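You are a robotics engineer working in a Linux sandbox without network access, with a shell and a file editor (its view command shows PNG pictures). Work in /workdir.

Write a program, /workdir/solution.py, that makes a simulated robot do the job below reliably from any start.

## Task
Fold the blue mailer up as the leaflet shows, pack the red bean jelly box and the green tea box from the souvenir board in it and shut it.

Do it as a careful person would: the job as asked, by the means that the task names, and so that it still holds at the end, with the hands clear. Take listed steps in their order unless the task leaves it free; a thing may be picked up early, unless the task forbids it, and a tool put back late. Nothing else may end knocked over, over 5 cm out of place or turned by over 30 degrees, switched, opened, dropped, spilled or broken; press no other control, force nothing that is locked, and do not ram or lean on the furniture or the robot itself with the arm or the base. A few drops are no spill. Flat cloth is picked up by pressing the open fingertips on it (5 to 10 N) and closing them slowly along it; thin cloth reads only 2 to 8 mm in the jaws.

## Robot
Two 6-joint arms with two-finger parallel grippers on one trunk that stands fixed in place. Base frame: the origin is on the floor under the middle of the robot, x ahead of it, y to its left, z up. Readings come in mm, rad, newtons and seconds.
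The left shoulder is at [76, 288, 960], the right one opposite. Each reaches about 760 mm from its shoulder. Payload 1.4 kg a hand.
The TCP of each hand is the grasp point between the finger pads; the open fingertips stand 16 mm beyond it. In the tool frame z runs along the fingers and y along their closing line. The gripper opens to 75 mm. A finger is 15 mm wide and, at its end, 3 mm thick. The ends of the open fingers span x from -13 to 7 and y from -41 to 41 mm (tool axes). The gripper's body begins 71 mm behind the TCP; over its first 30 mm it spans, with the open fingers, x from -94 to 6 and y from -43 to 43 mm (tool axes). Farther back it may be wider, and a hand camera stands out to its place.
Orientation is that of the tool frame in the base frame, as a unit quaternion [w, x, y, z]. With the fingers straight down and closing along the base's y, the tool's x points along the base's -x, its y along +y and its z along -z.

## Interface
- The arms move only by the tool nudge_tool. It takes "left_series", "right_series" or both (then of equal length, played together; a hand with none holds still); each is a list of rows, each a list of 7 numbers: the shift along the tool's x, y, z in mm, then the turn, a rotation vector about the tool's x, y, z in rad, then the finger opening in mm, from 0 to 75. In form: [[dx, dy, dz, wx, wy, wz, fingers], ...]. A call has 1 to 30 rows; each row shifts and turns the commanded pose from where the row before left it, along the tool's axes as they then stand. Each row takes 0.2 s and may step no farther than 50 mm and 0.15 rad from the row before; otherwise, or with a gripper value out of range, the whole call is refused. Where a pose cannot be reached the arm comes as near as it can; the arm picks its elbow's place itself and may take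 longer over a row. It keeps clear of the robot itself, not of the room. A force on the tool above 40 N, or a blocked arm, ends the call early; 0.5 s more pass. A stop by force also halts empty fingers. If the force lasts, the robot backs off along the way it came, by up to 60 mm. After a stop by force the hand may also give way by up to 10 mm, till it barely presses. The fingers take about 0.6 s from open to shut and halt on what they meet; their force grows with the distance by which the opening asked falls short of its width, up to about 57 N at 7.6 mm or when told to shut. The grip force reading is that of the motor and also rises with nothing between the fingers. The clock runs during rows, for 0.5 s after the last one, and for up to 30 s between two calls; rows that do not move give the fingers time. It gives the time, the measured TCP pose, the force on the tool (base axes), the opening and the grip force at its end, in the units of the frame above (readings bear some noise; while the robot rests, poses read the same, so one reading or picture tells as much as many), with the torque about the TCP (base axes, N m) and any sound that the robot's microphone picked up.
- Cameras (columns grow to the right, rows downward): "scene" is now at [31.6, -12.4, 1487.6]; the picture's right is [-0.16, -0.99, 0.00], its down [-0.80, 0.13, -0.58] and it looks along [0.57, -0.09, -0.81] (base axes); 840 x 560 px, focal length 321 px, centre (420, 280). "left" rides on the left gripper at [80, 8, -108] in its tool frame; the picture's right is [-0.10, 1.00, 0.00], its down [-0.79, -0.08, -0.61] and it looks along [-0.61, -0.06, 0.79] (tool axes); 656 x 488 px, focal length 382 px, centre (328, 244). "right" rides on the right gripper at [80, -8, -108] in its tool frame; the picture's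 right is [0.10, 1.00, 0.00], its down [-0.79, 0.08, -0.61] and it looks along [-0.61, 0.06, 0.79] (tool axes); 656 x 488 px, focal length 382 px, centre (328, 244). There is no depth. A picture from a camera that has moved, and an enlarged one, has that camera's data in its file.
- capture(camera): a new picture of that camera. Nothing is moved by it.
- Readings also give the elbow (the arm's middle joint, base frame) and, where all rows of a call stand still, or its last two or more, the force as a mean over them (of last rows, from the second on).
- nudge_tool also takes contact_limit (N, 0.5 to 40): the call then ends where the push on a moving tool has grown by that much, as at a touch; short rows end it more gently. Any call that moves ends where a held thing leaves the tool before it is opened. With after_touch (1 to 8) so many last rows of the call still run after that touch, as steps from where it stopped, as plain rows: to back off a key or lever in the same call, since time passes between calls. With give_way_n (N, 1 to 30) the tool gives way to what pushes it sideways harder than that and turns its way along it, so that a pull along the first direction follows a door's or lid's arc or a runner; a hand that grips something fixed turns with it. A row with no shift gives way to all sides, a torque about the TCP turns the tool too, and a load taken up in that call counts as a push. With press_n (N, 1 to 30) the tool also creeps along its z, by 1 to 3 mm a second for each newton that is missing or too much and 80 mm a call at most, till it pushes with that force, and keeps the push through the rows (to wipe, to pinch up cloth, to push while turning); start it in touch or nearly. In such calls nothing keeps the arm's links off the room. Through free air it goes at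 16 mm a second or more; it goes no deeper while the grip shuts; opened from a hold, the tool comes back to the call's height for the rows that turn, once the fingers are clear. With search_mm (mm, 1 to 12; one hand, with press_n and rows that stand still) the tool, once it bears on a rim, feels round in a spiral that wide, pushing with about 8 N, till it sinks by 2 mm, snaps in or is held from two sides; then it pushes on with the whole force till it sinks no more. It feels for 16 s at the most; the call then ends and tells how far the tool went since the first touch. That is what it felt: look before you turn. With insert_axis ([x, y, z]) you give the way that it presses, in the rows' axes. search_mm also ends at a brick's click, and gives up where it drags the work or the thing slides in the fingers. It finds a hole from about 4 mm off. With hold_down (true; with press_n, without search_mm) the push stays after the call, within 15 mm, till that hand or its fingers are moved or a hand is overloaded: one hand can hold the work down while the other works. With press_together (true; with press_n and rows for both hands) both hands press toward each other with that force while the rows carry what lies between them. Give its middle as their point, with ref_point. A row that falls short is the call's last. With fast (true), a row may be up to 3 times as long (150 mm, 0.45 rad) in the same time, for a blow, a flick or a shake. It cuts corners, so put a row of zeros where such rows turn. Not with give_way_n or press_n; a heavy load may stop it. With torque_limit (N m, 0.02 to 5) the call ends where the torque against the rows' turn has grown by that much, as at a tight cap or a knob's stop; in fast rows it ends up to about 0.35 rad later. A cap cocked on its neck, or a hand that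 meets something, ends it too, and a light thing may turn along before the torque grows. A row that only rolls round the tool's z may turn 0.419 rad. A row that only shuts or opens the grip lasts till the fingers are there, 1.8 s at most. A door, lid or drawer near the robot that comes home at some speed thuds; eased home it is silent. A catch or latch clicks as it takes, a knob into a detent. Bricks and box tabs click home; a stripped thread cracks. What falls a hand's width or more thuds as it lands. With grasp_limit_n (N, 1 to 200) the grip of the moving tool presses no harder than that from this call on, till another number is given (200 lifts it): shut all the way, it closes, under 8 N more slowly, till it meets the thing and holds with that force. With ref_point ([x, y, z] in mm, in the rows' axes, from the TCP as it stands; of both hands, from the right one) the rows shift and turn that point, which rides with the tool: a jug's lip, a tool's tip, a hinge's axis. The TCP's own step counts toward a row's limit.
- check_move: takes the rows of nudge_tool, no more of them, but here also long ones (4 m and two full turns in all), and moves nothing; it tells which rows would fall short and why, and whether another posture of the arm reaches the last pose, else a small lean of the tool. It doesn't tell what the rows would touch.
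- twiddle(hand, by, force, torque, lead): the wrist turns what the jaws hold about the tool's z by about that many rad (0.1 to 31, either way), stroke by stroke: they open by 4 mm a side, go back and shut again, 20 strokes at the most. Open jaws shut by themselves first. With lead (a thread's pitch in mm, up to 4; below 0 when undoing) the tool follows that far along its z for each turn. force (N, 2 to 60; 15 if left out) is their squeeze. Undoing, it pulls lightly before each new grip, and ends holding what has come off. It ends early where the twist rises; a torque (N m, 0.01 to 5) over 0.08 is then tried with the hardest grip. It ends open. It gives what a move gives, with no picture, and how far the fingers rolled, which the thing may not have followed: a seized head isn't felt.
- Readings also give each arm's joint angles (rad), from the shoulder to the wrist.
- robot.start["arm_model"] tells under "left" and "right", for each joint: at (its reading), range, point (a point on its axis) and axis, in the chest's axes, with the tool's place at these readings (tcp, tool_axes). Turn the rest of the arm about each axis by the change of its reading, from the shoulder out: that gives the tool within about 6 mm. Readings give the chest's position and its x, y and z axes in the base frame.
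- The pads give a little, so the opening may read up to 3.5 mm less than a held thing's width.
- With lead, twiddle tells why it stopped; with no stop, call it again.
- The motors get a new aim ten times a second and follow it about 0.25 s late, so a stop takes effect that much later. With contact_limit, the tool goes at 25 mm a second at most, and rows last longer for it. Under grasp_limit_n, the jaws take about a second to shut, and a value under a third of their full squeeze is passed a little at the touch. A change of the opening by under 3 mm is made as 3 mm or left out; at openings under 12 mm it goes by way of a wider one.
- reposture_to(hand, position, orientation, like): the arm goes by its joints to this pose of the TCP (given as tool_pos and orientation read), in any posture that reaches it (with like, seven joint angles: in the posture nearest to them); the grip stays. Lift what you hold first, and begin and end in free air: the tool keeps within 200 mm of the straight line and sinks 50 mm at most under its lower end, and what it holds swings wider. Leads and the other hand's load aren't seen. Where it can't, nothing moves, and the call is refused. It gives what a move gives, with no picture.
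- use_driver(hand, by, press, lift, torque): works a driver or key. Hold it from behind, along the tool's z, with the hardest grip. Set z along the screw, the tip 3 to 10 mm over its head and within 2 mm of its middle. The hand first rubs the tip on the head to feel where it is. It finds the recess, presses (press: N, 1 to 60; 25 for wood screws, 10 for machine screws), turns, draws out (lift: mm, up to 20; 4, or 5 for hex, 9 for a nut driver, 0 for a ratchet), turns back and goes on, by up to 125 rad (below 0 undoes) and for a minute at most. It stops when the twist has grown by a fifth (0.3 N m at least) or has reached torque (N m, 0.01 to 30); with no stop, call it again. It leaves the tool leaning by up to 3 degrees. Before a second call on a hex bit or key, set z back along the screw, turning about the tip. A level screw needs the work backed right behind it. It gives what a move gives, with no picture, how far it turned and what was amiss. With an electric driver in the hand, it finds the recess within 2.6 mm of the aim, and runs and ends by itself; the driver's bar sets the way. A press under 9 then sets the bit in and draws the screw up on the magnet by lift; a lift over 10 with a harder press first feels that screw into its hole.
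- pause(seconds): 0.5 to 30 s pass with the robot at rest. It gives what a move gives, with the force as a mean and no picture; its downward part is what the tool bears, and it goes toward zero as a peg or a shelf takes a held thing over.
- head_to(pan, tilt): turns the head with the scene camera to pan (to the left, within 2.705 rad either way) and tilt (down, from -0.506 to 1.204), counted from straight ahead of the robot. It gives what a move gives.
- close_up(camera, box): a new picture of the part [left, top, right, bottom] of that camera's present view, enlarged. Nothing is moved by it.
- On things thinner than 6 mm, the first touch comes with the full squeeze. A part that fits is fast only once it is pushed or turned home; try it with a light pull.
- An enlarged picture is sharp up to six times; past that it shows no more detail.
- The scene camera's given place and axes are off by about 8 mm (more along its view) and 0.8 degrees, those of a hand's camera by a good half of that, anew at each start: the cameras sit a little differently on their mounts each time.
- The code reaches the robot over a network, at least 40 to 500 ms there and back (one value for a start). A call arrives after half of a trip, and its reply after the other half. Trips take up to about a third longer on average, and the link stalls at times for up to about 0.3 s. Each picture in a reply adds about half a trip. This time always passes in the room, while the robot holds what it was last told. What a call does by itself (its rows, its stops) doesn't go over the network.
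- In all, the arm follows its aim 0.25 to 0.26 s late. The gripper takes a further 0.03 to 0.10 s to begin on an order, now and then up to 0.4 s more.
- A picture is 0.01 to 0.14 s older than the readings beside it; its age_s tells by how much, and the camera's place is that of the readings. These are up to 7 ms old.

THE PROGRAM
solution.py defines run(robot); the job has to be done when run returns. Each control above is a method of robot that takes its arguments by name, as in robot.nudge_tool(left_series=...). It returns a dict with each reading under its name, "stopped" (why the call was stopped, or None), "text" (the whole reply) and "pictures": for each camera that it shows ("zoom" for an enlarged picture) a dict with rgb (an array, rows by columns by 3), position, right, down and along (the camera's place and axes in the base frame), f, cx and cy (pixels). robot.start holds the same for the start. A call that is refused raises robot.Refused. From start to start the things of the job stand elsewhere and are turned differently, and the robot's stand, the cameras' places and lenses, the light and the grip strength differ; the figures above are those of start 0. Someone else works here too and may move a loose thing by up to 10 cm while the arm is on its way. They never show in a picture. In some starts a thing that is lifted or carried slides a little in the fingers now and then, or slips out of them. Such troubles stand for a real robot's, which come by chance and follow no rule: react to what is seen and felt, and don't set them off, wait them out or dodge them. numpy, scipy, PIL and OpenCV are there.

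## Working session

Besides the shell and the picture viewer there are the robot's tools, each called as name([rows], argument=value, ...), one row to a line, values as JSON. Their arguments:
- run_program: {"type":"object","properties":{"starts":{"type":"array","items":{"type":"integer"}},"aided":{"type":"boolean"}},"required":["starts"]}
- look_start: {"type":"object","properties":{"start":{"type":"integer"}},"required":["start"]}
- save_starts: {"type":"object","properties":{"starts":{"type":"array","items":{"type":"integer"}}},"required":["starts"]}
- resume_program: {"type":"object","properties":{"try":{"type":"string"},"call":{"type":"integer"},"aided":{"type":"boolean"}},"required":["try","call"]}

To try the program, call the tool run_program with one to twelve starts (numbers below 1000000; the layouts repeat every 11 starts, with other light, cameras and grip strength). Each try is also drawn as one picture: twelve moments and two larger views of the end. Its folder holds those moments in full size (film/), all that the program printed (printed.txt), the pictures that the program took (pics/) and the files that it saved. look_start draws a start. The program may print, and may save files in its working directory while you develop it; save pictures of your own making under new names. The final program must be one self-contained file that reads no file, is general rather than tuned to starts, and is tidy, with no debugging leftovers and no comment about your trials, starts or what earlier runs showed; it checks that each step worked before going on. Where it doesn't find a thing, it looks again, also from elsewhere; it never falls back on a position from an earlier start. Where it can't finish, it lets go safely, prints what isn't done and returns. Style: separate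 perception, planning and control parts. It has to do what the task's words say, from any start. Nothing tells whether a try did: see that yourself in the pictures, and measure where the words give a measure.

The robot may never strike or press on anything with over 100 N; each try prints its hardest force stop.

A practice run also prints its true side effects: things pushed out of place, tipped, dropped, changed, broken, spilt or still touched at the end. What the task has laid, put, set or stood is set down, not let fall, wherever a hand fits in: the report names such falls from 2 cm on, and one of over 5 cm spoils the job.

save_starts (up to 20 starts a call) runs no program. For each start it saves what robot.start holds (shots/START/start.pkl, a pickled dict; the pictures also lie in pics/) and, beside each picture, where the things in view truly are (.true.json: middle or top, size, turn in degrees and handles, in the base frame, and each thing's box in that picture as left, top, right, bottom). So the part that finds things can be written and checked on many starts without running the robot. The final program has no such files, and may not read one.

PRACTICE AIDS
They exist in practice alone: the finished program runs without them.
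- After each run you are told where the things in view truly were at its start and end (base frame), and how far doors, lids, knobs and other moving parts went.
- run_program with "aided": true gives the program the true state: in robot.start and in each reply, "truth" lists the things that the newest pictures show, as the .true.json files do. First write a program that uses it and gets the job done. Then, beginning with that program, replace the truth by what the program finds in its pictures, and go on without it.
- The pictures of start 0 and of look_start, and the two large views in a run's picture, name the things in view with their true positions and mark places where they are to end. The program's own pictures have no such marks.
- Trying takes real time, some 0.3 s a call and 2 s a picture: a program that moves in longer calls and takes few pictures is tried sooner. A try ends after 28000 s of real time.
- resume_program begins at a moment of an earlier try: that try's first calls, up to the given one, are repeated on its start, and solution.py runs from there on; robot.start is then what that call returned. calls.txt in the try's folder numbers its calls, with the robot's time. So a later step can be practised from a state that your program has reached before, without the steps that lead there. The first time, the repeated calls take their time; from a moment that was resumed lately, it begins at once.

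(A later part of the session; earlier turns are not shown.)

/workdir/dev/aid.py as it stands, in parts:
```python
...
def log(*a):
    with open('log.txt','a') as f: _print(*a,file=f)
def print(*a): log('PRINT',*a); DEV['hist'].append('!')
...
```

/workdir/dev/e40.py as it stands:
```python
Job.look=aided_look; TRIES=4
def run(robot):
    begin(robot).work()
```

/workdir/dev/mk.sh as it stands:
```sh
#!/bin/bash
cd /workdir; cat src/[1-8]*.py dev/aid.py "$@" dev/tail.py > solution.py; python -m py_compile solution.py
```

run_program(starts=[0,1,2,3,4,5,6,7,8,9], aided=true)

```text
start 0: the program ran to its end; ended at 999 s after 512 calls; force stops 0; side effects: none; picture: runs/081_start0/film.png
truly, at the start (base frame, mm): blue mailer middle [442.0, 122.0, 744.0], turned -74.0 degrees; red bean jelly box middle [491.0, -261.0, 760.0], turned -116.0 degrees; blue mailer inside top [446.0, 123.0, 746.0], turned -74.0 degrees; green tea box middle [579.0, -303.0, 759.0], turned -116.0 degrees; blue mailer front wall middle [357.0, 97.0, 744.0], turned to 0.0 degrees (shut 90.0, open 0.0); blue mailer right front ear middle [390.0, -13.0, 744.0], turned to -0.0 degrees (shut 90.0, open 0.0); blue mailer left front ear middle [326.0, 208.0, 744.0], turned to -0.0 degrees (shut 90.0, open 0.0); blue mailer right outer wall middle [477.0, 1.0, 744.0], turned to -0.0 degrees (shut 90.0, open 0.0); blue mailer left outer wall middle [407.0, 243.0, 744.0], turned to -0.0 degrees (shut 90.0, open 0.0); blue mailer right wall top middle [487.0, -33.0, 744.0], turned to 0.0 degrees (shut 90.0, open 0.0); blue mailer left wall top middle [397.0, 277.0, 744.0], turned to 0.0 degrees (shut 90.0, open 0.0); blue mailer back wall middle [528.0, 147.0,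 744.0], turned to -0.0 degrees (shut 90.0, open 0.0); blue mailer right inner wall middle [497.0, -67.0, 744.0], turned to 0.0 degrees (shut 90.0, open 0.0); blue mailer left inner wall middle [387.0, 311.0, 744.0], turned to 0.0 degrees (shut 90.0, open 0.0); blue mailer right back ear middle [558.0, 36.0, 744.0], turned to 0.0 degrees (shut 90.0, open 0.0); blue mailer left back ear middle [494.0, 257.0, 744.0], turned to 0.0 degrees (shut 90.0, open 0.0)
truly, at the end (base frame, mm): blue mailer middle [418.0, 118.0, 744.0], turned -89.0 degrees; red bean jelly box middle [491.0, -261.0, 760.0], turned -116.0 degrees; blue mailer inside top [422.0, 118.0, 746.0], turned -89.0 degrees; green tea box middle [579.0, -303.0, 759.0], turned -116.0 degrees; blue mailer left inner wall middle [414.0, 279.0, 823.0], turned to 1.4 degrees (shut 90.0, open 0.0); blue mailer left wall top middle [414.0, 257.0, 795.0], turned to 1.3 degrees (shut 90.0, open 0.0); blue mailer left lid wing middle [443.0, 210.0, 863.0], turned to 67.1 degrees (shut 90.0, open 0.0); blue mailer left outer wall middle [415.0, 233.0, 769.0], turned to 48.1 degrees (shut 90.0, open 0.0); blue mailer left front ear middle [379.0, 206.0, 779.0], turned to 91.3 degrees (shut 90.0, open 0.0); blue mailer left back ear middle [445.0, 209.0, 774.0], turned to 88.2 degrees (shut 90.0, open 0.0); souvenir board middle [537.0, -283.0, 748.0], turned -116.0 degrees; blue mailer tuck flap middle [462.0, 119.0, 948.0], turned to -0.6 degrees (shut 90.0, open 0.0); blue mailer lid middle [468.0, 119.0, 864.0], turned to 1.4 degrees (shut 90.0, open 0.0); blue mailer front wall middle [356.0, 116.0, 776.0], turned to 81.4 degrees (shut 90.0, open 0.0)
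truly, parts that move: blue mailer front wall turns from 90 (shut) to 0 (open) degrees: 0 at the start, 0 to 141.7 on the way, 81.4 at the end; blue mailer right front ear turns from 90 (shut) to 0 (open) degrees: -0 at the start, -11 to 149.6 on the way, 88.9 at the end; blue mailer left front ear turns from 90 (shut) to 0 (open) degrees: -0 at the start, -11 to 153.5 on the way, 91.3 at the end; blue mailer right outer wall turns from 90 (shut) to 0 (open) degrees: -0 at the start, -0 to 0.4 on the way, 0.3 at the end; blue mailer left outer wall turns from 90 (shut) to 0 (open) degrees: -0 at the start, -0.1 to 89.4 on the way, 48.1 at the end; blue mailer right wall top turns from 90 (shut) to 0 (open) degrees: 0 at the start, -0.3 to 0 on the way, -0.2 at the end; blue mailer left wall top turns from 90 (shut) to 0 (open) degrees: 0 at the start, 0 to 7.3 on the way, 1.3 at the end; blue mailer back wall turns from 90 (shut) to 0 (open) degrees: -0 at the start, -0 to 153.2 on the way, 92.4 at the end
EXC Trouble('could not roll the side wall L') [('work', 1880)]
rais-front ~ rais-tuck ~ lift-lid fold-the fold-the fold-bearL fold-bearL ~ fold-bearR fold-fearL fold-fearR rais-L set-back roll-L ! roll-L ! roll-L ! roll-L ! cpu 50 wall 1268

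start 1: the program ran to its end; ended at 1407 s after 854 calls; force stops 0; side effects: none; picture: runs/081_start1/film.png
truly, at the start (base frame, mm): blue mailer middle [415.0, 178.0, 748.0], turned -67.0 degrees; red bean jelly box middle [588.0, -74.0, 762.0], turned -170.0 degrees; blue mailer inside top [418.0, 179.0, 749.0], turned -67.0 degrees; green tea box middle [604.0, -161.0, 762.0], turned -170.0 degrees; blue mailer left front ear middle [289.0, 249.0, 748.0], turned to -0.0 degrees (shut 90.0, open 0.0); blue mailer left outer wall middle [365.0, 294.0, 748.0], turned to -0.0 degrees (shut 90.0, open 0.0); blue mailer front wall middle [333.0, 143.0, 748.0], turned to 0.0 degrees (shut 90.0, open 0.0); blue mailer left wall top middle [351.0, 326.0, 748.0], turned to 0.0 degrees (shut 90.0, open 0.0); blue mailer left inner wall middle [337.0, 359.0, 748.0], turned to 0.0 degrees (shut 90.0, open 0.0); blue mailer left back ear middle [450.0, 318.0, 748.0], turned to 0.0 degrees (shut 90.0, open 0.0); blue mailer back wall middle [497.0, 213.0, 748.0], turned to -0.0 degrees (shut 90.0, open 0.0); blue mailer right front ear middle [380.0, 38.0, 748.0], turned to -0.0 degrees (shut 90.0, open 0.0); blue mailer right outer wall middle [465.0, 62.0, 748.0], turned to -0.0 degrees (shut 90.0, open 0.0); blue mailer left lid wing middle [535.0, 345.0, 748.0], turned to 0.0 degrees (shut 90.0, open 0.0); blue mailer right back ear middle [541.0, 107.0, 748.0], turned to 0.0 degrees (shut 90.0, open 0.0); blue mailer right wall top middle [479.0, 29.0, 748.0], turned to 0.0 degrees (shut 90.0, open 0.0)
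truly, at the end (base frame, mm): blue mailer middle [417.0, 124.0, 748.0], turned -89.0 degrees; blue mailer left wall top middle [416.0, 214.0, 813.0], turned to 84.8 degrees (shut 90.0, open 0.0); blue mailer left front ear middle [384.0, 214.0, 779.0], turned to 89.5 degrees (shut 90.0, open 0.0); blue mailer left outer wall middle [416.0, 217.0, 781.0], turned to 89.6 degrees (shut 90.0, open 0.0); blue mailer left inner wall middle [416.0, 210.0, 782.0], turned to 94.5 degrees (shut 90.0, open 0.0); blue mailer left lid wing middle [417.0, 201.0, 787.0], turned to 100.9 degrees (shut 90.0, open 0.0); blue mailer front wall middle [360.0, 123.0, 780.0], turned to 89.4 degrees (shut 90.0, open 0.0); blue mailer lid middle [417.0, 124.0, 811.0], turned to 91.4 degrees (shut 90.0, open 0.0); blue mailer tuck flap middle [363.0, 123.0, 779.0], turned to 88.2 degrees (shut 90.0, open 0.0)
truly, parts that move: blue mailer left front ear turns from 90 (shut) to 0 (open) degrees: -0 at the start, -5.7 to 152.8 on the way, 89.5 at the end; blue mailer left outer wall turns from 90 (shut) to 0 (open) degrees: -0 at the start, -0 to 90.4 on the way, 89.6 at the end; blue mailer front wall turns from 90 (shut) to 0 (open) degrees: 0 at the start, 0 to 138.8 on the way, 89.4 at the end; blue mailer left wall top turns from 90 (shut) to 0 (open) degrees: 0 at the start, 0 to 97.8 on the way, 84.8 at the end; blue mailer left inner wall turns from 90 (shut) to 0 (open) degrees: 0 at the start, 0 to 107.9 on the way, 94.5 at the end; blue mailer left back ear turns from 90 (shut) to 0 (open) degrees: 0 at the start, -24.4 to 149.3 on the way, 89.5 at the end; blue mailer back wall turns from 90 (shut) to 0 (open) degrees: -0 at the start, -0 to 146.6 on the way, 91 at the end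; blue mailer right front ear turns from 90 (shut) to 0 (open) degrees: -0 at the start, -5.7 to 151.3 on the way, 89.5 at the end
DONE rais-front rais-front ~ rais-tuck lift-lid fold-the fold-the ~ fold-bearL ~ fold-bearR fold-fearL fold-fearR rais-L set-back roll-L rais-R roll-R pack-red pack-green fold-wingL fold-wingR bend-tuck tuck-lid tuck-lid shut-lid cpu 41 wall 2023

start 2: the program ran to its end; ended at 1442 s after 905 calls; force stops 0; side effects: none; picture: runs/081_start2/film.png
truly, at the start (base frame, mm): blue mailer middle [422.0, 282.0, 746.0], turned -55.0 degrees; red bean jelly box middle [566.0, -69.0, 761.0], turned 166.0 degrees; blue mailer inside top [426.0, 284.0, 748.0], turned -55.0 degrees; green tea box middle [542.0, -168.0, 762.0], turned 166.0 degrees; blue mailer left front ear middle [284.0, 326.0, 746.0], turned to -0.0 degrees (shut 90.0, open 0.0); blue mailer front wall middle [350.0, 231.0, 746.0], turned to 0.0 degrees (shut 90.0, open 0.0); blue mailer left outer wall middle [350.0, 385.0, 746.0], turned to -0.0 degrees (shut 90.0, open 0.0); blue mailer left wall top middle [329.0, 414.0, 746.0], turned to 0.0 degrees (shut 90.0, open 0.0); blue mailer right front ear middle [417.0, 138.0, 746.0], turned to -0.0 degrees (shut 90.0, open 0.0); blue mailer left inner wall middle [309.0, 443.0, 746.0], turned to 0.0 degrees (shut 90.0, open 0.0); blue mailer left back ear middle [428.0, 427.0, 746.0], turned to 0.0 degrees (shut 90.0, open 0.0); blue mailer back wall middle [495.0, 333.0, 746.0], turned to -0.0 degrees (shut 90.0, open 0.0); blue mailer right outer wall middle [495.0, 179.0, 746.0], turned to -0.0 degrees (shut 90.0, open 0.0); blue mailer right wall top middle [515.0, 150.0, 746.0], turned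 to 0.0 degrees (shut 90.0, open 0.0); blue mailer right back ear middle [560.0, 238.0, 746.0], turned to 0.0 degrees (shut 90.0, open 0.0); blue mailer right inner wall middle [536.0, 121.0, 746.0], turned to 0.0 degrees (shut 90.0, open 0.0)
truly, at the end (base frame, mm): blue mailer middle [381.0, 153.0, 746.0], turned -94.0 degrees; blue mailer left wall top middle [388.0, 243.0, 811.0], turned to 93.4 degrees (shut 90.0, open 0.0); blue mailer left front ear middle [356.0, 245.0, 778.0], turned to 89.5 degrees (shut 90.0, open 0.0); blue mailer left outer wall middle [388.0, 246.0, 779.0], turned to 89.6 degrees (shut 90.0, open 0.0); blue mailer left inner wall middle [387.0, 239.0, 779.0], turned to 86.0 degrees (shut 90.0, open 0.0); blue mailer left lid wing middle [388.0, 231.0, 785.0], turned to 98.1 degrees (shut 90.0, open 0.0); blue mailer lid middle [381.0, 153.0, 809.0], turned to 91.4 degrees (shut 90.0, open 0.0); blue mailer front wall middle [324.0, 157.0, 779.0], turned to 89.4 degrees (shut 90.0, open 0.0); blue mailer tuck flap middle [327.0, 157.0, 778.0], turned to 88.2 degrees (shut 90.0, open 0.0); blue mailer back wall middle [437.0, 149.0, 779.0], turned to 91.0 degrees (shut 90.0, open 0.0)
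truly, parts that move: blue mailer left front ear turns from 90 (shut) to 0 (open) degrees: -0 at the start, -12 to 147.8 on the way, 89.5 at the end; blue mailer front wall turns from 90 (shut) to 0 (open) degrees: 0 at the start, 0 to 142.1 on the way, 89.4 at the end; blue mailer left outer wall turns from 90 (shut) to 0 (open) degrees: -0 at the start, -0 to 90.4 on the way, 89.6 at the end; blue mailer left wall top turns from 90 (shut) to 0 (open) degrees: 0 at the start, -0.1 to 98.4 on the way, 93.4 at the end; blue mailer right front ear turns from 90 (shut) to 0 (open) degrees: -0 at the start, -12 to 151.8 on the way, 89.5 at the end; blue mailer left inner wall turns from 90 (shut) to 0 (open) degrees: 0 at the start, 0 to 103.6 on the way, 86 at the end; blue mailer left back ear turns from 90 (shut) to 0 (open) degrees: 0 at the start, -40.6 to 142.2 on the way, 89.5 at the end; blue mailer back wall turns from 90 (shut) to 0 (open) degrees: -0 at the start, -0 to 151.1 on the way, 91 at the end
DONE rais-front rais-front ~ rais-tuck lift-lid fold-the fold-the ~ fold-bearL ~ fold-bearR ! fold-bearR fold-fearL fold-fearR rais-L set-back roll-L rais-R roll-R pack-red pack-green fold-wingL fold-wingR bend-tuck tuck-lid tuck-lid shut-lid cpu 49 wall 1987

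start 3: the program ran to its end; ended at 812 s after 486 calls; force stops 0; side effects: none; picture: runs/081_start3/film.png
truly, at the start (base frame, mm): blue mailer middle [460.0, 40.0, 743.0], turned -128.0 degrees; red bean jelly box middle [440.0, -352.0, 758.0], turned -147.0 degrees; blue mailer inside top [463.0, 37.0, 744.0], turned -128.0 degrees; green tea box middle [492.0, -430.0, 757.0], turned -147.0 degrees; blue mailer left front ear middle [462.0, 184.0, 743.0], turned to -0.0 degrees (shut 90.0, open 0.0); blue mailer front wall middle [390.0, 94.0, 743.0], turned to 0.0 degrees (shut 90.0, open 0.0); souvenir board middle [467.0, -393.0, 746.0], turned -147.0 degrees; blue mailer left inner wall middle [582.0, 195.0, 743.0], turned to 0.0 degrees (shut 90.0, open 0.0); blue mailer left wall top middle [560.0, 167.0, 743.0], turned to 0.0 degrees (shut 90.0, open 0.0); blue mailer left outer wall middle [538.0, 139.0, 743.0], turned to -0.0 degrees (shut 90.0, open 0.0)
truly, at the end (base frame, mm): blue mailer middle [432.0, 126.0, 743.0], turned -96.0 degrees; red bean jelly box middle [440.0, -352.0, 758.0], turned -147.0 degrees; blue mailer inside top [436.0, 125.0, 744.0], turned -96.0 degrees; green tea box middle [492.0, -430.0, 757.0], turned -147.0 degrees; blue mailer left inner wall middle [450.0, 284.0, 823.0], turned to 1.3 degrees (shut 90.0, open 0.0); souvenir board middle [467.0, -393.0, 746.0], turned -147.0 degrees; blue mailer left wall top middle [448.0, 263.0, 795.0], turned to 1.3 degrees (shut 90.0, open 0.0); blue mailer left front ear middle [403.0, 221.0, 779.0], turned to 87.3 degrees (shut 90.0, open 0.0); blue mailer left lid wing middle [482.0, 215.0, 863.0], turned to 59.1 degrees (shut 90.0,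 open 0.0); blue mailer left outer wall middle [445.0, 240.0, 768.0], turned to 49.4 degrees (shut 90.0, open 0.0); blue mailer left back ear middle [475.0, 211.0, 775.0], turned to 91.2 degrees (shut 90.0, open 0.0); blue mailer front wall middle [368.0, 133.0, 774.0], turned to 75.3 degrees (shut 90.0, open 0.0); blue mailer tuck flap middle [492.0, 119.0, 946.0], turned to 3.2 degrees (shut 90.0, open 0.0)
truly, parts that move: blue mailer left front ear turns from 90 (shut) to 0 (open) degrees: -0 at the start, -8.3 to 147.4 on the way, 87.3 at the end; blue mailer front wall turns from 90 (shut) to 0 (open) degrees: 0 at the start, 0 to 140.4 on the way, 75.3 at the end; blue mailer left inner wall turns from 90 (shut) to 0 (open) degrees: 0 at the start, -0.1 to 12.8 on the way, 1.3 at the end; blue mailer left wall top turns from 90 (shut) to 0 (open) degrees: 0 at the start, -0.1 to 14.8 on the way, 1.3 at the end; blue mailer left outer wall turns from 90 (shut) to 0 (open) degrees: -0 at the start, -0.7 to 90.5 on the way, 49.4 at the end; blue mailer left back ear turns from 90 (shut) to 0 (open) degrees: 0 at the start, -24.8 to 154 on the way, 91.2 at the end; blue mailer right front ear turns from 90 (shut) to 0 (open) degrees: -0 at the start, -8.3 to 150.6 on the way, 89.2 at the end; blue mailer back wall turns from 90 (shut) to 0 (open) degrees: -0 at the start, -0 to 146.7 on the way, 87.6 at the end
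EXC Trouble('could not roll the side wall L') [('work', 1880)]
rais-front ~ rais-tuck ~ lift-lid fold-the fold-the fold-bearL ~ fold-bearR fold-fearL fold-fearR rais-L set-back roll-L ! roll-L ! roll-L ! roll-L ! cpu 46 wall 1020

start 4: the program ran to its end; ended at 180 s after 106 calls; force stops 0; side effects: none; picture: runs/081_start4/film.png
truly, at the start (base frame, mm): blue mailer middle [455.0, -51.0, 736.0], turned -117.0 degrees; red bean jelly box middle [440.0, -319.0, 751.0], turned -151.0 degrees; blue mailer inside top [458.0, -53.0, 738.0], turned -117.0 degrees; green tea box middle [486.0, -404.0, 750.0], turned -151.0 degrees; blue mailer right inner wall middle [365.0, -226.0, 736.0], turned to 0.0 degrees (shut 90.0, open 0.0); blue mailer right wall top middle [381.0, -195.0, 736.0], turned to 0.0 degrees (shut 90.0, open 0.0); blue mailer right outer wall middle [397.0, -163.0, 736.0], turned to -0.0 degrees (shut 90.0, open 0.0); blue mailer right front ear middle [324.0, -113.0, 736.0], turned to -0.0 degrees (shut 90.0, open 0.0); souvenir board middle [464.0, -364.0, 740.0], turned -151.0 degrees; blue mailer right back ear middle [480.0, -193.0, 736.0], turned to 0.0 degrees (shut 90.0, open 0.0); blue mailer left front ear middle [429.0, 91.0, 736.0], turned to -0.0 degrees (shut 90.0, open 0.0); blue mailer left inner wall middle [545.0, 124.0, 736.0], turned to 0.0 degrees (shut 90.0, open 0.0); blue mailer front wall middle [376.0, -11.0, 736.0], turned to 0.0 degrees (shut 90.0, open 0.0); blue mailer right lid wing middle [564.0, -226.0, 736.0], turned to 0.0 degrees (shut 90.0, open 0.0); blue mailer left wall top middle [529.0, 93.0, 736.0], turned to 0.0 degrees (shut 90.0, open 0.0); blue mailer back wall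 middle [534.0, -92.0, 736.0], turned to -0.0 degrees (shut 90.0, open 0.0)
truly, at the end (base frame, mm): blue mailer middle [463.0, -57.0, 736.0], turned -117.0 degrees; red bean jelly box middle [442.0, -321.0, 751.0], turned -152.0 degrees; blue mailer inside top [467.0, -58.0, 738.0], turned -117.0 degrees; green tea box middle [488.0, -406.0, 750.0], turned -152.0 degrees; souvenir board middle [466.0, -366.0, 740.0], turned -152.0 degrees; blue mailer right inner wall middle [374.0, -232.0, 736.0], turned to 0.0 degrees (shut 90.0, open 0.0); blue mailer right wall top middle [390.0, -201.0, 736.0], turned to -0.1 degrees (shut 90.0, open 0.0); blue mailer right outer wall middle [406.0, -169.0, 736.0], turned to 0.2 degrees (shut 90.0, open 0.0); blue mailer right back ear middle [489.0, -199.0, 736.0], turned to 0.1 degrees (shut 90.0, open 0.0)
truly, parts that move: blue mailer right inner wall turns from 90 (shut) to 0 (open) degrees: 0 at the start, 0 to 0 on the way, 0 at the end; blue mailer right wall top turns from 90 (shut) to 0 (open) degrees: 0 at the start, -0.1 to 0 on the way, -0.1 at the end; blue mailer right outer wall turns from 90 (shut) to 0 (open) degrees: -0 at the start, -0 to 0.2 on the way, 0.2 at the end; blue mailer right front ear turns from 90 (shut) to 0 (open) degrees: -0 at the start, -0 to 0.1 on the way, 0.1 at the end; blue mailer right back ear turns from 90 (shut) to 0 (open) degrees: 0 at the start, 0 to 0.1 on the way, 0.1 at the end; blue mailer left front ear turns from 90 (shut) to 0 (open) degrees: -0 at the start, -0 to 0.5 on the way, 0.5 at the end; blue mailer left inner wall turns from 90 (shut) to 0 (open) degrees: 0 at the start, 0 to 0 on the way, 0 at the end; blue mailer front wall turns from 90 (shut) to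 0 (open) degrees: 0 at the start, 0 to 0.1 on the way, 0 at the end
EXC Trouble('could not raise the flap front') [('work', 1880)]
rais-front rais-front rais-front rais-front cpu 8 wall 179

start 5: the program ran to its end; ended at 1460 s after 805 calls; force stops 0; side effects: none; picture: runs/081_start5/film.png
truly, at the start (base frame, mm): blue mailer middle [441.0, 222.0, 742.0], turned -67.0 degrees; red bean jelly box middle [571.0, -101.0, 756.0], turned -116.0 degrees; blue mailer inside top [444.0, 224.0, 744.0], turned -67.0 degrees; green tea box middle [663.0, -146.0, 756.0], turned -116.0 degrees; blue mailer front wall middle [359.0, 187.0, 742.0], turned to 0.0 degrees (shut 90.0, open 0.0); blue mailer left front ear middle [315.0, 293.0, 742.0], turned to -0.0 degrees (shut 90.0, open 0.0); blue mailer left outer wall middle [391.0, 338.0, 742.0], turned to -0.0 degrees (shut 90.0, open 0.0); blue mailer left wall top middle [376.0, 371.0, 742.0], turned to 0.0 degrees (shut 90.0, open 0.0); blue mailer right front ear middle [406.0, 82.0, 742.0], turned to -0.0 degrees (shut 90.0, open 0.0); blue mailer left inner wall middle [362.0, 403.0, 742.0], turned to 0.0 degrees (shut 90.0, open 0.0); blue mailer back wall middle [523.0, 258.0, 742.0], turned to -0.0 degrees (shut 90.0, open 0.0); blue mailer right outer wall middle [491.0, 107.0, 742.0], turned to -0.0 degrees (shut 90.0, open 0.0); blue mailer left back ear middle [475.0, 363.0, 742.0], turned to 0.0 degrees (shut 90.0, open 0.0); blue mailer right wall top middle [505.0, 74.0, 742.0], turned to 0.0 degrees (shut 90.0, open 0.0); blue mailer right back ear middle [567.0, 151.0, 742.0], turned to 0.0 degrees (shut 90.0, open 0.0); blue mailer right inner wall middle [519.0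, 41.0, 742.0], turned to 0.0 degrees (shut 90.0, open 0.0)
truly, at the end (base frame, mm): blue mailer middle [427.0, 120.0, 742.0], turned -89.0 degrees; blue mailer left wall top middle [426.0, 210.0, 808.0], turned to 81.5 degrees (shut 90.0, open 0.0); blue mailer left front ear middle [394.0, 209.0, 774.0], turned to 89.5 degrees (shut 90.0, open 0.0); blue mailer left outer wall middle [426.0, 213.0, 775.0], turned to 89.6 degrees (shut 90.0, open 0.0); blue mailer left inner wall middle [426.0, 206.0, 776.0], turned to 97.8 degrees (shut 90.0, open 0.0); blue mailer left lid wing middle [427.0, 199.0, 781.0], turned to 97.3 degrees (shut 90.0, open 0.0); blue mailer front wall middle [370.0, 119.0, 774.0], turned to 89.3 degrees (shut 90.0, open 0.0); blue mailer tuck flap middle [373.0, 119.0, 773.0], turned to 88.2 degrees (shut 90.0, open 0.0); blue mailer lid middle [427.0, 120.0, 805.0], turned to 91.4 degrees (shut 90.0, open 0.0)
truly, parts that move: blue mailer front wall turns from 90 (shut) to 0 (open) degrees: 0 at the start, 0 to 138.2 on the way, 89.3 at the end; blue mailer left front ear turns from 90 (shut) to 0 (open) degrees: -0 at the start, -4.9 to 153.9 on the way, 89.5 at the end; blue mailer left outer wall turns from 90 (shut) to 0 (open) degrees: -0 at the start, -0 to 90.4 on the way, 89.6 at the end; blue mailer left wall top turns from 90 (shut) to 0 (open) degrees: 0 at the start, -0.1 to 98.3 on the way, 81.5 at the end; blue mailer right front ear turns from 90 (shut) to 0 (open) degrees: -0 at the start, -4.9 to 159.9 on the way, 89.5 at the end; blue mailer left inner wall turns from 90 (shut) to 0 (open) degrees: 0 at the start, 0 to 109.9 on the way, 97.8 at the end; blue mailer back wall turns from 90 (shut) to 0 (open)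 degrees: -0 at the start, -0 to 148.4 on the way, 91 at the end; blue mailer right outer wall turns from 90 (shut) to 0 (open) degrees: -0 at the start, -0.1 to 90.4 on the way, 89.6 at the end
DONE rais-front ~ rais-tuck lift-lid fold-the fold-the ~ fold-bearL fold-bearR fold-fearL fold-fearR rais-L set-back roll-L rais-R roll-R pack-red pack-green fold-wingL fold-wingR bend-tuck tuck-lid shut-lid cpu 36 wall 2076

start 6: the program ran to its end; ended at 1588 s after 920 calls; force stops 0; side effects: none; picture: runs/081_start6/film.png
truly, at the start (base frame, mm): blue mailer middle [471.0, 228.0, 750.0], turned 52.0 degrees; red bean jelly box middle [443.0, -78.0, 765.0], turned -144.0 degrees; blue mailer inside top [468.0, 231.0, 751.0], turned 52.0 degrees; green tea box middle [496.0, -149.0, 764.0], turned -144.0 degrees; blue mailer left back ear middle [331.0, 192.0, 750.0], turned to 0.0 degrees (shut 90.0, open 0.0); blue mailer left lid wing middle [267.0, 254.0, 750.0], turned to 0.0 degrees (shut 90.0, open 0.0); blue mailer back wall middle [401.0, 284.0, 750.0], turned to -0.0 degrees (shut 90.0, open 0.0); blue mailer left outer wall middle [393.0, 129.0, 750.0], turned to -0.0 degrees (shut 90.0, open 0.0); blue mailer left wall top middle [371.0, 101.0, 750.0], turned to 0.0 degrees (shut 90.0, open 0.0); blue mailer lid middle [333.0, 338.0, 750.0], turned to -0.0 degrees (shut 90.0, open 0.0); blue mailer left inner wall middle [349.0, 74.0, 750.0], turned to 0.0 degrees (shut 90.0, open 0.0); blue mailer left front ear middle [469.0, 84.0, 750.0], turned to -0.0 degrees (shut 90.0, open 0.0); blue mailer tuck flap middle [267.0, 389.0, 750.0], turned to -0.0 degrees (shut 90.0, open 0.0); blue mailer front wall middle [541.0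, 174.0, 750.0], turned to 0.0 degrees (shut 90.0, open 0.0); blue mailer right back ear middle [474.0, 373.0, 750.0], turned to 0.0 degrees (shut 90.0, open 0.0); blue mailer right lid wing middle [398.0, 421.0, 750.0], turned to 0.0 degrees (shut 90.0, open 0.0)
truly, at the end (base frame, mm): blue mailer middle [415.0, 133.0, 750.0], turned -67.0 degrees; blue mailer left wall top middle [380.0, 216.0, 815.0], turned to 90.2 degrees (shut 90.0, open 0.0); blue mailer left outer wall middle [378.0, 219.0, 783.0], turned to 89.6 degrees (shut 90.0, open 0.0); blue mailer left inner wall middle [381.0, 212.0, 783.0], turned to 89.2 degrees (shut 90.0, open 0.0); blue mailer left front ear middle [351.0, 203.0, 781.0], turned to 89.5 degrees (shut 90.0, open 0.0); blue mailer left lid wing middle [386.0, 205.0, 789.0], turned to 99.4 degrees (shut 90.0, open 0.0); blue mailer lid middle [416.0, 133.0, 813.0], turned to 91.4 degrees (shut 90.0, open 0.0); blue mailer back wall middle [467.0, 155.0, 783.0], turned to 91.0 degrees (shut 90.0, open 0.0); blue mailer tuck flap middle [366.0, 112.0, 781.0], turned to 88.2 degrees (shut 90.0, open 0.0); blue mailer front wall middle [363.0, 111.0, 782.0], turned to 89.4 degrees (shut 90.0, open 0.0)
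truly, parts that move: blue mailer left back ear turns from 90 (shut) to 0 (open) degrees: 0 at the start, -20.8 to 145.9 on the way, 89.5 at the end; blue mailer left lid wing turns from 90 (shut) to 0 (open) degrees: 0 at the start, 0 to 166.9 on the way, 99.4 at the end; blue mailer back wall turns from 90 (shut) to 0 (open) degrees: -0 at the start, -0.1 to 145.2 on the way, 91 at the end; blue mailer left outer wall turns from 90 (shut) to 0 (open) degrees: -0 at the start, -0 to 90.4 on the way, 89.6 at the end; blue mailer left wall top turns from 90 (shut) to 0 (open) degrees: 0 at the start, -0.1 to 91.6 on the way, 90.2 at the end; blue mailer lid turns from 90 (shut) to 0 (open) degrees: -0 at the start, -40.1 to 91.4 on the way, 91.4 at the end; blue mailer left inner wall turns from 90 (shut) to 0 (open) degrees: 0 at the start, 0 to 101.5 on the way, 89.2 at the end; blue mailer left front ear turns from 90 (shut) to 0 (open) degrees: -0 at the start, -1 to 149.4 on the way, 89.5 at the end
DONE rais-front rais-tuck ~ lift-lid fold-the fold-the ~ fold-bearL fold-bearR set-back fold-bearR fold-fearL fold-fearR rais-L set-back set-back roll-L rais-R roll-R pack-red ~ pack-green fold-wingL fold-wingR bend-tuck tuck-lid tuck-lid shut-lid cpu 56 wall 2260

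start 7: the program ran to its end; ended at 223 s after 134 calls; force stops 0; side effects: none; picture: runs/081_start7/film.png
truly, at the start (base frame, mm): blue mailer middle [492.0, 359.0, 741.0], turned -77.0 degrees; red bean jelly box middle [403.0, -84.0, 757.0], turned -112.0 degrees; blue mailer inside top [496.0, 360.0, 743.0], turned -77.0 degrees; green tea box middle [490.0, -119.0, 756.0], turned -112.0 degrees; blue mailer right front ear middle [433.0, 227.0, 741.0], turned to -0.0 degrees (shut 90.0, open 0.0); blue mailer front wall middle [405.0, 339.0, 741.0], turned to 0.0 degrees (shut 90.0, open 0.0); blue mailer right outer wall middle [521.0, 237.0, 741.0], turned to -0.0 degrees (shut 90.0, open 0.0); blue mailer left front ear middle [380.0, 451.0, 741.0], turned to -0.0 degrees (shut 90.0, open 0.0); blue mailer right wall top middle [529.0, 202.0, 741.0], turned to 0.0 degrees (shut 90.0, open 0.0); blue mailer right inner wall middle [538.0, 168.0, 741.0], turned to 0.0 degrees (shut 90.0, open 0.0); souvenir board middle [449.0, -102.0, 745.0], turned -112.0 degrees; blue mailer left outer wall middle [463.0, 482.0, 741.0], turned to -0.0 degrees (shut 90.0, open 0.0); blue mailer right back ear middle [604.0, 268.0, 741.0], turned to 0.0 degrees (shut 90.0, open 0.0); blue mailer back wall middle [578.0, 380.0, 741.0], turned to -0.0 degrees (shut 90.0, open 0.0); blue mailer left wall top middle [454.0, 517.0, 741.0], turned to 0.0 degrees (shut 90.0, open 0.0); blue mailer left inner wall middle [446.0, 551.0, 741.0], turned to 0.0 degrees (shut 90.0, open 0.0)
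truly, at the end (base frame, mm): blue mailer middle [488.0, -32.0, 755.0], turned -33.0 degrees; red bean jelly box middle [403.0, -95.0, 757.0], turned -120.0 degrees; blue mailer inside top [490.0, -29.0, 755.0], turned -33.0 degrees; green tea box middle [486.0, -140.0, 756.0], turned -121.0 degrees; blue mailer left lid wing middle [478.0, 145.0, 824.0], turned to 0.1 degrees (shut 90.0, open 0.0); blue mailer left inner wall middle [323.0, 76.0, 755.0], turned to -0.0 degrees (shut 90.0, open 0.0)
truly, parts that move: blue mailer right front ear turns from 90 (shut) to 0 (open) degrees: -0 at the start, -0 to -0 on the way, -0 at the end; blue mailer front wall turns from 90 (shut) to 0 (open) degrees: 0 at the start, -1.1 to 46.6 on the way, 18.4 at the end; blue mailer right outer wall turns from 90 (shut) to 0 (open) degrees: -0 at the start, -0 to 2.1 on the way, 0.1 at the end; blue mailer left front ear turns from 90 (shut) to 0 (open) degrees: -0 at the start, -0 to 85.2 on the way, 35.5 at the end; blue mailer right wall top turns from 90 (shut) to 0 (open) degrees: 0 at the start, 0 to 0 on the way, -0 at the end; blue mailer right inner wall turns from 90 (shut) to 0 (open) degrees: 0 at the start, 0 to 0 on the way, -0 at the end; blue mailer left outer wall turns from 90 (shut) to 0 (open) degrees: -0 at the start, -0 to 0.4 on the way, 0.1 at the end; blue mailer right back ear turns from 90 (shut) to 0 (open) degrees: 0 at the start, 0 to 0.1 on the way, 0.1 at the end
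EXC Trouble('a move ended early: row 23 (row 23: joint 4 at its end (1 is at the shoulder); short by 10.0 mm and 0.017 rad)') [('work', 1886), ('aided_look', 1958), ('clear', 1232), ('park', 1057), ('travel', 1035), ('move', 981), ('_play', 975)]
rais-fearL ~ rais-front rais-tuck lift-lid ! cpu 11 wall 259

start 8: the program ran to its end; ended at 1458 s after 904 calls; force stops 0; side effects: none; picture: runs/081_start8/film.png
truly, at the start (base frame, mm): blue mailer middle [451.0, 256.0, 744.0], turned -89.0 degrees; red bean jelly box middle [445.0, -147.0, 759.0], turned -98.0 degrees; blue mailer inside top [455.0, 256.0, 746.0], turned -89.0 degrees; green tea box middle [542.0, -160.0, 758.0], turned -98.0 degrees; blue mailer left front ear middle [361.0, 369.0, 744.0], turned to -0.0 degrees (shut 90.0, open 0.0); blue mailer left inner wall middle [448.0, 453.0, 744.0], turned to 0.0 degrees (shut 90.0, open 0.0); blue mailer left wall top middle [448.0, 418.0, 744.0], turned to 0.0 degrees (shut 90.0, open 0.0); blue mailer left outer wall middle [449.0, 382.0, 744.0], turned to -0.0 degrees (shut 90.0, open 0.0); blue mailer front wall middle [362.0, 254.0, 744.0], turned to 0.0 degrees (shut 90.0, open 0.0); souvenir board middle [496.0, -153.0, 748.0], turned -98.0 degrees; blue mailer left back ear middle [537.0, 372.0, 744.0], turned to 0.0 degrees (shut 90.0, open 0.0)
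truly, at the end (base frame, mm): blue mailer middle [449.0, 145.0, 744.0], turned -69.0 degrees; blue mailer left wall top middle [417.0, 229.0, 809.0], turned to 89.3 degrees (shut 90.0, open 0.0); blue mailer left outer wall middle [416.0, 232.0, 777.0], turned to 89.6 degrees (shut 90.0, open 0.0); blue mailer left front ear middle [387.0, 218.0, 776.0], turned to 89.5 degrees (shut 90.0, open 0.0); blue mailer left inner wall middle [418.0, 226.0, 777.0], turned to 90.1 degrees (shut 90.0, open 0.0); blue mailer left lid wing middle [422.0, 219.0, 783.0], turned to 98.5 degrees (shut 90.0, open 0.0); blue mailer lid middle [449.0, 145.0, 807.0], turned to 91.3 degrees (shut 90.0, open 0.0); blue mailer front wall middle [396.0, 125.0, 776.0], turned to 89.3 degrees (shut 90.0, open 0.0); blue mailer tuck flap middle [398.0, 126.0, 775.0], turned to 88.3 degrees (shut 90.0, open 0.0); blue mailer back wall middle [501.0, 165.0, 777.0], turned to 91.1 degrees (shut 90.0, open 0.0)
truly, parts that move: blue mailer left front ear turns from 90 (shut) to 0 (open) degrees: -0 at the start, -12 to 151.1 on the way, 89.5 at the end; blue mailer left inner wall turns from 90 (shut) to 0 (open) degrees: 0 at the start, 0 to 108.3 on the way, 90.1 at the end; blue mailer left wall top turns from 90 (shut) to 0 (open) degrees: 0 at the start, 0 to 98.6 on the way, 89.3 at the end; blue mailer left outer wall turns from 90 (shut) to 0 (open) degrees: -0 at the start, -5.9 to 90.4 on the way, 89.6 at the end; blue mailer front wall turns from 90 (shut) to 0 (open) degrees: 0 at the start, -1.2 to 141.2 on the way, 89.3 at the end; blue mailer left back ear turns from 90 (shut) to 0 (open) degrees: 0 at the start, -35.2 to 146.6 on the way, 89.5 at the end; blue mailer back wall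 turns from 90 (shut) to 0 (open) degrees: -0 at the start, -0 to 149.8 on the way, 91.1 at the end; blue mailer right front ear turns from 90 (shut) to 0 (open) degrees: -0 at the start, -10 to 149.6 on the way, 89.5 at the end
DONE rais-fearL ~ rais-front rais-tuck lift-lid ~ fold-the fold-the ~ ~ fold-bearL ~ fold-bearR fold-fearL fold-fearR rais-L set-back roll-L rais-R roll-R pack-red pack-red ~ pack-green pack-green fold-wingL fold-wingR bend-tuck tuck-lid shut-lid cpu 49 wall 2060

start 9: the program ran to its end; ended at 1133 s after 671 calls; force stops 1, the hardest at 40 N; side effects: none; picture: runs/081_start9/film.png
truly, at the start (base frame, mm): blue mailer middle [380.0, 290.0, 748.0], turned -90.0 degrees; red bean jelly box middle [583.0, -46.0, 763.0], turned 47.0 degrees; blue mailer inside top [384.0, 290.0, 749.0], turned -90.0 degrees; green tea box middle [511.0, 20.0, 763.0], turned 47.0 degrees; blue mailer left outer wall middle [380.0, 416.0, 748.0], turned to -0.0 degrees (shut 90.0, open 0.0); blue mailer left front ear middle [293.0, 405.0, 748.0], turned to -0.0 degrees (shut 90.0, open 0.0); blue mailer left wall top middle [381.0, 452.0, 748.0], turned to 0.0 degrees (shut 90.0, open 0.0); blue mailer left inner wall middle [381.0, 487.0, 748.0], turned to 0.0 degrees (shut 90.0, open 0.0); blue mailer front wall middle [291.0, 290.0, 748.0], turned to 0.0 degrees (shut 90.0, open 0.0); blue mailer left back ear middle [468.0, 404.0, 748.0], turned to 0.0 degrees (shut 90.0, open 0.0); blue mailer back wall middle [469.0, 289.0, 748.0], turned to -0.0 degrees (shut 90.0, open 0.0); blue mailer left lid wing middle [557.0, 395.0, 748.0], turned to 0.0 degrees (shut 90.0, open 0.0); blue mailer right front ear middle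 [292.0, 175.0, 748.0], turned to -0.0 degrees (shut 90.0, open 0.0); blue mailer right outer wall middle [379.0, 164.0, 748.0], turned to -0.0 degrees (shut 90.0, open 0.0); blue mailer lid middle [556.0, 289.0, 748.0], turned to -0.0 degrees (shut 90.0, open 0.0); blue mailer right back ear middle [467.0, 174.0, 748.0], turned to 0.0 degrees (shut 90.0, open 0.0)
truly, at the end (base frame, mm): blue mailer middle [390.0, 287.0, 748.0], turned -90.0 degrees; red bean jelly box middle [583.0, -46.0, 763.0], turned 47.0 degrees; blue mailer inside top [394.0, 287.0, 749.0], turned -90.0 degrees; green tea box middle [511.0, 20.0, 763.0], turned 47.0 degrees; blue mailer left lid wing middle [451.0, 393.0, 868.0], turned to 0.1 degrees (shut 90.0, open 0.0); blue mailer left wall top middle [390.0, 378.0, 813.0], turned to 89.3 degrees (shut 90.0, open 0.0); blue mailer left outer wall middle [390.0, 381.0, 781.0], turned to 89.6 degrees (shut 90.0, open 0.0); blue mailer left inner wall middle [390.0, 374.0, 781.0], turned to 90.0 degrees (shut 90.0, open 0.0); blue mailer tuck flap middle [454.0, 287.0, 952.0], turned to 0.8 degrees (shut 90.0, open 0.0); blue mailer lid middle [451.0, 287.0, 868.0], turned to -0.7 degrees (shut 90.0, open 0.0); blue mailer front wall middle [333.0, 288.0, 780.0], turned to 89.6 degrees (shut 90.0, open 0.0); blue mailer back wall middle [447.0, 287.0, 781.0], turned to 88.2 degrees (shut 90.0, open 0.0); blue mailer right lid wing middle [426.0, 201.0, 869.0], turned to 80.4 degrees (shut 90.0, open 0.0); blue mailer right front ear middle [357.0, 199.0, 779.0], turned to 92.3 degrees (shut 90.0, open 0.0); blue mailer right back ear middle [422.0, 195.0, 780.0], turned to 85.2 degrees (shut 90.0, open 0.0); blue mailer right outer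 wall middle [389.0, 172.0, 772.0], turned to 47.8 degrees (shut 90.0, open 0.0)
truly, parts that move: blue mailer left outer wall turns from 90 (shut) to 0 (open) degrees: -0 at the start, -0 to 90.4 on the way, 89.6 at the end; blue mailer left front ear turns from 90 (shut) to 0 (open) degrees: -0 at the start, -1.7 to 152.6 on the way, 89.5 at the end; blue mailer left wall top turns from 90 (shut) to 0 (open) degrees: 0 at the start, -0.1 to 92.2 on the way, 89.3 at the end; blue mailer left inner wall turns from 90 (shut) to 0 (open) degrees: 0 at the start, 0 to 100.3 on the way, 90 at the end; blue mailer front wall turns from 90 (shut) to 0 (open) degrees: 0 at the start, 0 to 135.8 on the way, 89.6 at the end; blue mailer left back ear turns from 90 (shut) to 0 (open) degrees: 0 at the start, -24.5 to 141.4 on the way, 89.5 at the end; blue mailer back wall turns from 90 (shut) to 0 (open) degrees: -0 at the start, -0.1 to 146.6 on the way, 88.2 at the end; blue mailer left lid wing turns from 90 (shut) to 0 (open) degrees: 0 at the start, 0 to 0.1 on the way, 0.1 at the end
EXC Trouble('could not roll the side wall R') [('work', 1880)]
rais-front rais-front ~ rais-tuck ~ lift-lid fold-the ~ fold-the ~ fold-bearL fold-bearR fold-bearR fold-fearL fold-fearR rais-L set-back roll-L rais-R ~ roll-R ! roll-R ! roll-R ! roll-R ! cpu 81 wall 1523
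```

```bash
cd /workdir; pkill -f mon.sh; sort -k2 -n tmp/mon.txt | tail -1
echo == 4; cat runs/081_start4/log.txt | cut -c1-110 | head -12; echo == 7; tail -9 runs/081_start7/log.txt | cut -c1-150; for s in 0 3 9; do echo == $s; grep -B3 -m1 'wing[LR]=[0-9][0-9]' runs/081_start$s/log.txt | cut -c1-120; grep -m1 -B1 PRINT runs/081_start$s/log.txt; done; grep -h READY runs/081*/log.txt; grep -h -B2 PRINT runs/081_start2/log.txt; grep -B2 -A1 STOP runs/081_start9/log.txt | grep -B2 -A1 -i force
```

```text
16:48 1477 21 0.71
== 4
READY [7.8 2.5 1.4] 0.61 0 askew [ -4.1 -18.5  -1.2] [ 0.2 -0.6 -0.3]
LOOK gw=-151 gx=486 gy=-404 gz=750 rw=-151 rx=440 ry=-319 rz=751 x=455 y=-51 yaw=-117
STEP raise the flap front: right 2.5 2.5 #54 t=0
  grip #60 [ 55 -90  -2] g66/9 
  roll #62 [ 55 -76  19] g59/0 
LOOK y=-53
STEP raise the flap front: right 2.6 2.6 #66 t=0
  grip #74 [ 56 -90  -1] g61/6 
  roll #76 [ 57 -79  19] g58/0 
LOOK x=460 y=-55
STEP raise the flap front: right 3.2 3.2 #80 t=0
  grip #86 [ 56 -90  -2] g66/7 
== 7
STEP raise the flap tuck: left 1.3 1.3 #96 t=0
  grip #103 [-36 256   0] g63/12 y=171
  roll #105 [-38 247  20] g58/0 tuck=19
LOOK x=447 y=164 yaw=-25
STEP lift the lid: left 4.8 4.8 #109 t=0
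  drift [437.  170.9 742.7]
  taken #123 [  5 254  47] g4/13 front=18 tuck=63
  half #125 [  5 166 202] g3/8 back=32 lid=12 outerR=2 tilt=9 tuck=43 x=449 y=167
PRINT Trying to lift the lid: a move ended early: row 24 (row 24: the arm would meet the other arm; short by 3.0 mm and 0.0 rad)
== 0
  s #219 [-130   71   12] g0/43 bearL=-5
  s #221 [-134   54   12] g0/43 bearL=16 fearL=-1
  s #225 [-128   40   14] g0/42 back=94 bearL=37
  s #229 [-119   27   14] g0/43 back=92 bearL=19 lid=0 wingL=63 x=463 y=93 yaw=-26
STEP roll the side wall L: left inf inf #476 t=0
PRINT Trying to roll the side wall L: no way was found to roll the side wall L
== 3
  s #232 [-132   76    8] g0/42 bearL=-8 bearR=-10
  s #234 [-132   60   13] g0/42 bearL=9 fearL=-1
  s #236 [-131   45   16] g0/42 bearL=27
  s #238 [-122   36   18] g0/42 back=93 bearL=42 wingL=25
STEP roll the side wall L: left inf inf #450 t=0
PRINT Trying to roll the side wall L: no way was found to roll the side wall L
== 9
  s #316 [130  64   9] g0/40 back=78 bearR=14
  s #318 [130  53  16] g0/39 back=80 bearR=29
  s #320 [123  38  21] g0/40 bearR=52
  s #324 [113  16  22] g0/40 back=85 bearR=25 lid=-0 wingR=42 x=388 y=251 yaw=-99
  STOP 634 stopped in row 1 (right hand): the force on the tool passed its limit at 40 N (the reading
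PRINT Trying to roll the side wall R: a move ended early: stopped in row 1 (right hand): the force on the tool passed its limit at 40 N (the readings are from after the stop); the commanded pose is now the measured one
READY [9.9 0.  4.4] 0.22 0 askew [-3.4 -4.3 -2.6] [ 0.4 -0.2 -0.3]
READY [-0.3  0.1  2.2] 0.59 0 askew [ 3.4 -4.1 -5.7] [ 0.3 -0.5 -0.7]
READY [4.4 3.8 3.2] 0.07 0 askew [-3.1 -4.8 -7.4] [ 0.3 -0.2 -0.2]
READY [15.   0.3 -0.6] 0.24 0 askew [-9.5 -7.2  0.4] [-0.2  0.4 -0.1]
READY [7.8 2.5 1.4] 0.61 0 askew [ -4.1 -18.5  -1.2] [ 0.2 -0.6 -0.3]
READY [-5.3  5.1  4.6] 0.5 0 askew [-1.4 -6.8 -2.4] [-0.  -0.5 -0.2]
READY [3.3 5.3 0.7] 0.8 0 askew [ 0.2 -9.7  0.8] [-0.3 -0.5 -1.1]
READY [-11.    6.7   3.2] 0.54 0 askew [-2.   3.9 15.3] [-0.2  0.1  0.2]
READY [6.5 1.5 2.2] 0.05 0 askew [-1.8  0.7 -3.6] [ 0.3  0.3 -0.2]
READY [-2.6  5.3  4.9] 0.95 0 askew [ -1.7  -5.3 -15.9] [ 0.3 -0.3 -0.3]
  s #310 [102  24  28] g0/36 bearR=81
  s #313 [83 23 33] g0/36 bearR=105
PRINT Trying to fold in the ear bearR: the right hand is held up
  r #629 [80 14 93] g62/0 bearR=88 innerL=93 innerR=1 outerR=79 tilt=0 topL=87 topR=17 wingR=80
  r #631 [74 16 76] g72/0 
  STOP 634 stopped in row 1 (right hand): the force on the tool passed its limit at 40 N (the reading
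PRINT Trying to roll the side wall R: a move ended early: stopped in row 1 (right hand): the force on the tool passed its limit at 40 N (the readings are from after the stop); the commanded pose is now the measured one
```

```bash
cd /workdir && for s in 0 1 2 3 4 5 6 7 8 9; do grep -A2 'STEP raise the flap' runs/081_start$s/log.txt | grep -v '^--' | paste - - - | grep -v SLIDE | sed -E "s/STEP raise the flap/$s/; s/ t=0//; s/#[0-9]+ //g; s/\s+/ /g; s/ [xy]=[0-9-]+//g"; done; grep -h "^ *[0-9]" runs/081_start4/calls.txt | sed -n 56,57p | cut -c1-100; ls runs/081_start4/pics | grep -E '^0(60|62|74)'; python - <<'E'
import cv2,numpy as np,glob
f=[sorted(glob.glob(f'/workdir/runs/081_start4/pics/*right.png'))[k] for k in (-8,-7,-6,-5)]; print(f)
cv2.imwrite('/workdir/tmp/m.png',np.hstack([cv2.imread(x)[130:400,130:530] for x in f[:3]]))
E
```

```text
0 front: left 4.0 4.0 #54 grip [-57 -88 0] g69/12 roll [-56 -77 25] g63/2 front=48
0 tuck: left 5.1 5.1 #83 grip [-41 256 0] g63/9 roll [-41 245 18] g57/1 tuck=48
1 front: left 0.0 0.0 #52 grip [-59 -88 -1] g69/14 roll [-60 -75 23] g64/0 front=9
1 front: left 0.0 0.0 #66 grip [-61 -89 -2] g71/9 roll [-62 -77 23] g64/0 front=20
1 tuck: left 0.0 0.0 #96 grip [-42 256 -6] g64/14 roll [-44 246 17] g58/4 tuck=49
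2 front: left 1.4 1.4 #54 grip [-56 -88 2] g68/11 roll [-56 -76 24] g62/0 front=11
2 front: left 1.4 1.4 #70 grip [-57 -87 2] g68/11 roll [-56 -74 25] g62/1 front=58
2 tuck: left 0.0 0.0 #101 grip [-42 255 -2] g65/14 roll [-44 245 21] g60/0 tuck=51
3 front: right 1.3 1.3 #54 grip [ 58 -86 -2] g70/12 roll [ 55 -74 22] g65/4 front=49
3 tuck: left 5.1 5.1 #86 grip [-42 255 0] g57/12 roll [-39 243 15] g53/0 tuck=16
4 front: right 2.5 2.5 #54 grip [ 55 -90 -2] g66/9 roll [ 55 -76 19] g59/0 
4 front: right 2.6 2.6 #66 grip [ 56 -90 -1] g61/6 roll [ 57 -79 19] g58/0 
4 front: right 3.2 3.2 #80 grip [ 56 -90 -2] g66/7 roll [ 56 -75 18] g59/0 
4 front: right 3.6 3.6 #92 grip [ 55 -90 -2] g64/9 roll [ 55 -77 18] g59/0 
5 front: left 1.4 1.4 #53 grip [-55 -89 0] g69/14 roll [-56 -77 25] g64/0 front=16
5 tuck: left 1.3 1.3 #84 grip [-38 255 -4] g65/9 roll [-39 245 17] g58/4 tuck=22
6 front: left 0.0 0.0 #53 grip [-30 -82 -4] g72/14 roll [-33 -69 19] g67/0 front=51
6 tuck: left 0.0 0.0 #67 grip [ -2 259 -1] g63/13 roll [ -2 247 21] g58/0 tuck=47
7 fearL: left 0.0 0.0 #54 grip [-114 -89 1] g57/12 roll [-104 -87 22] g52/5 fearL=51
7 front: left 0.0 0.0 #84 grip [ 25 -87 -1] g67/15 roll [ 27 -76 24] g62/5 front=47
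7 tuck: left 1.3 1.3 #96 grip [-36 256 0] g63/12 roll [-38 247 20] g58/0 tuck=19
8 fearL: left 0.0 0.0 #51 grip [-113 -86 1] g58/13 roll [-104 -86 21] g53/1 fearL=50
8 front: left 0.0 0.0 #79 grip [-35 -85 -1] g71/13 roll [-33 -74 24] g66/0 front=49
8 tuck: left 5.1 5.1 #92 grip [-39 257 -1] g63/13 roll [-40 245 15] g56/0 tuck=47
9 front: left 0.0 0.0 #54 grip [ 60 -88 -2] g67/9 roll [ 59 -75 20] g61/0 front=7
9 front: left 0.0 0.0 #68 grip [ 60 -89 -2] g66/15 roll [ 59 -76 20] g61/10 front=47
9 tuck: left 0.0 0.0 #99 grip [-45 256 -6] g67/8 roll [-52 244 14] g61/0 tuck=21
56 91.8 s nudge_tool
57 93.0 s nudge_tool
062_scene.json
062_scene.png
['/workdir/runs/081_start4/pics/072_right.png', '/workdir/runs/081_start4/pics/075_right.png', '/workdir/runs/081_start4/pics/090_right.png', '/workdir/runs/081_start4/pics/092_right.png']
```

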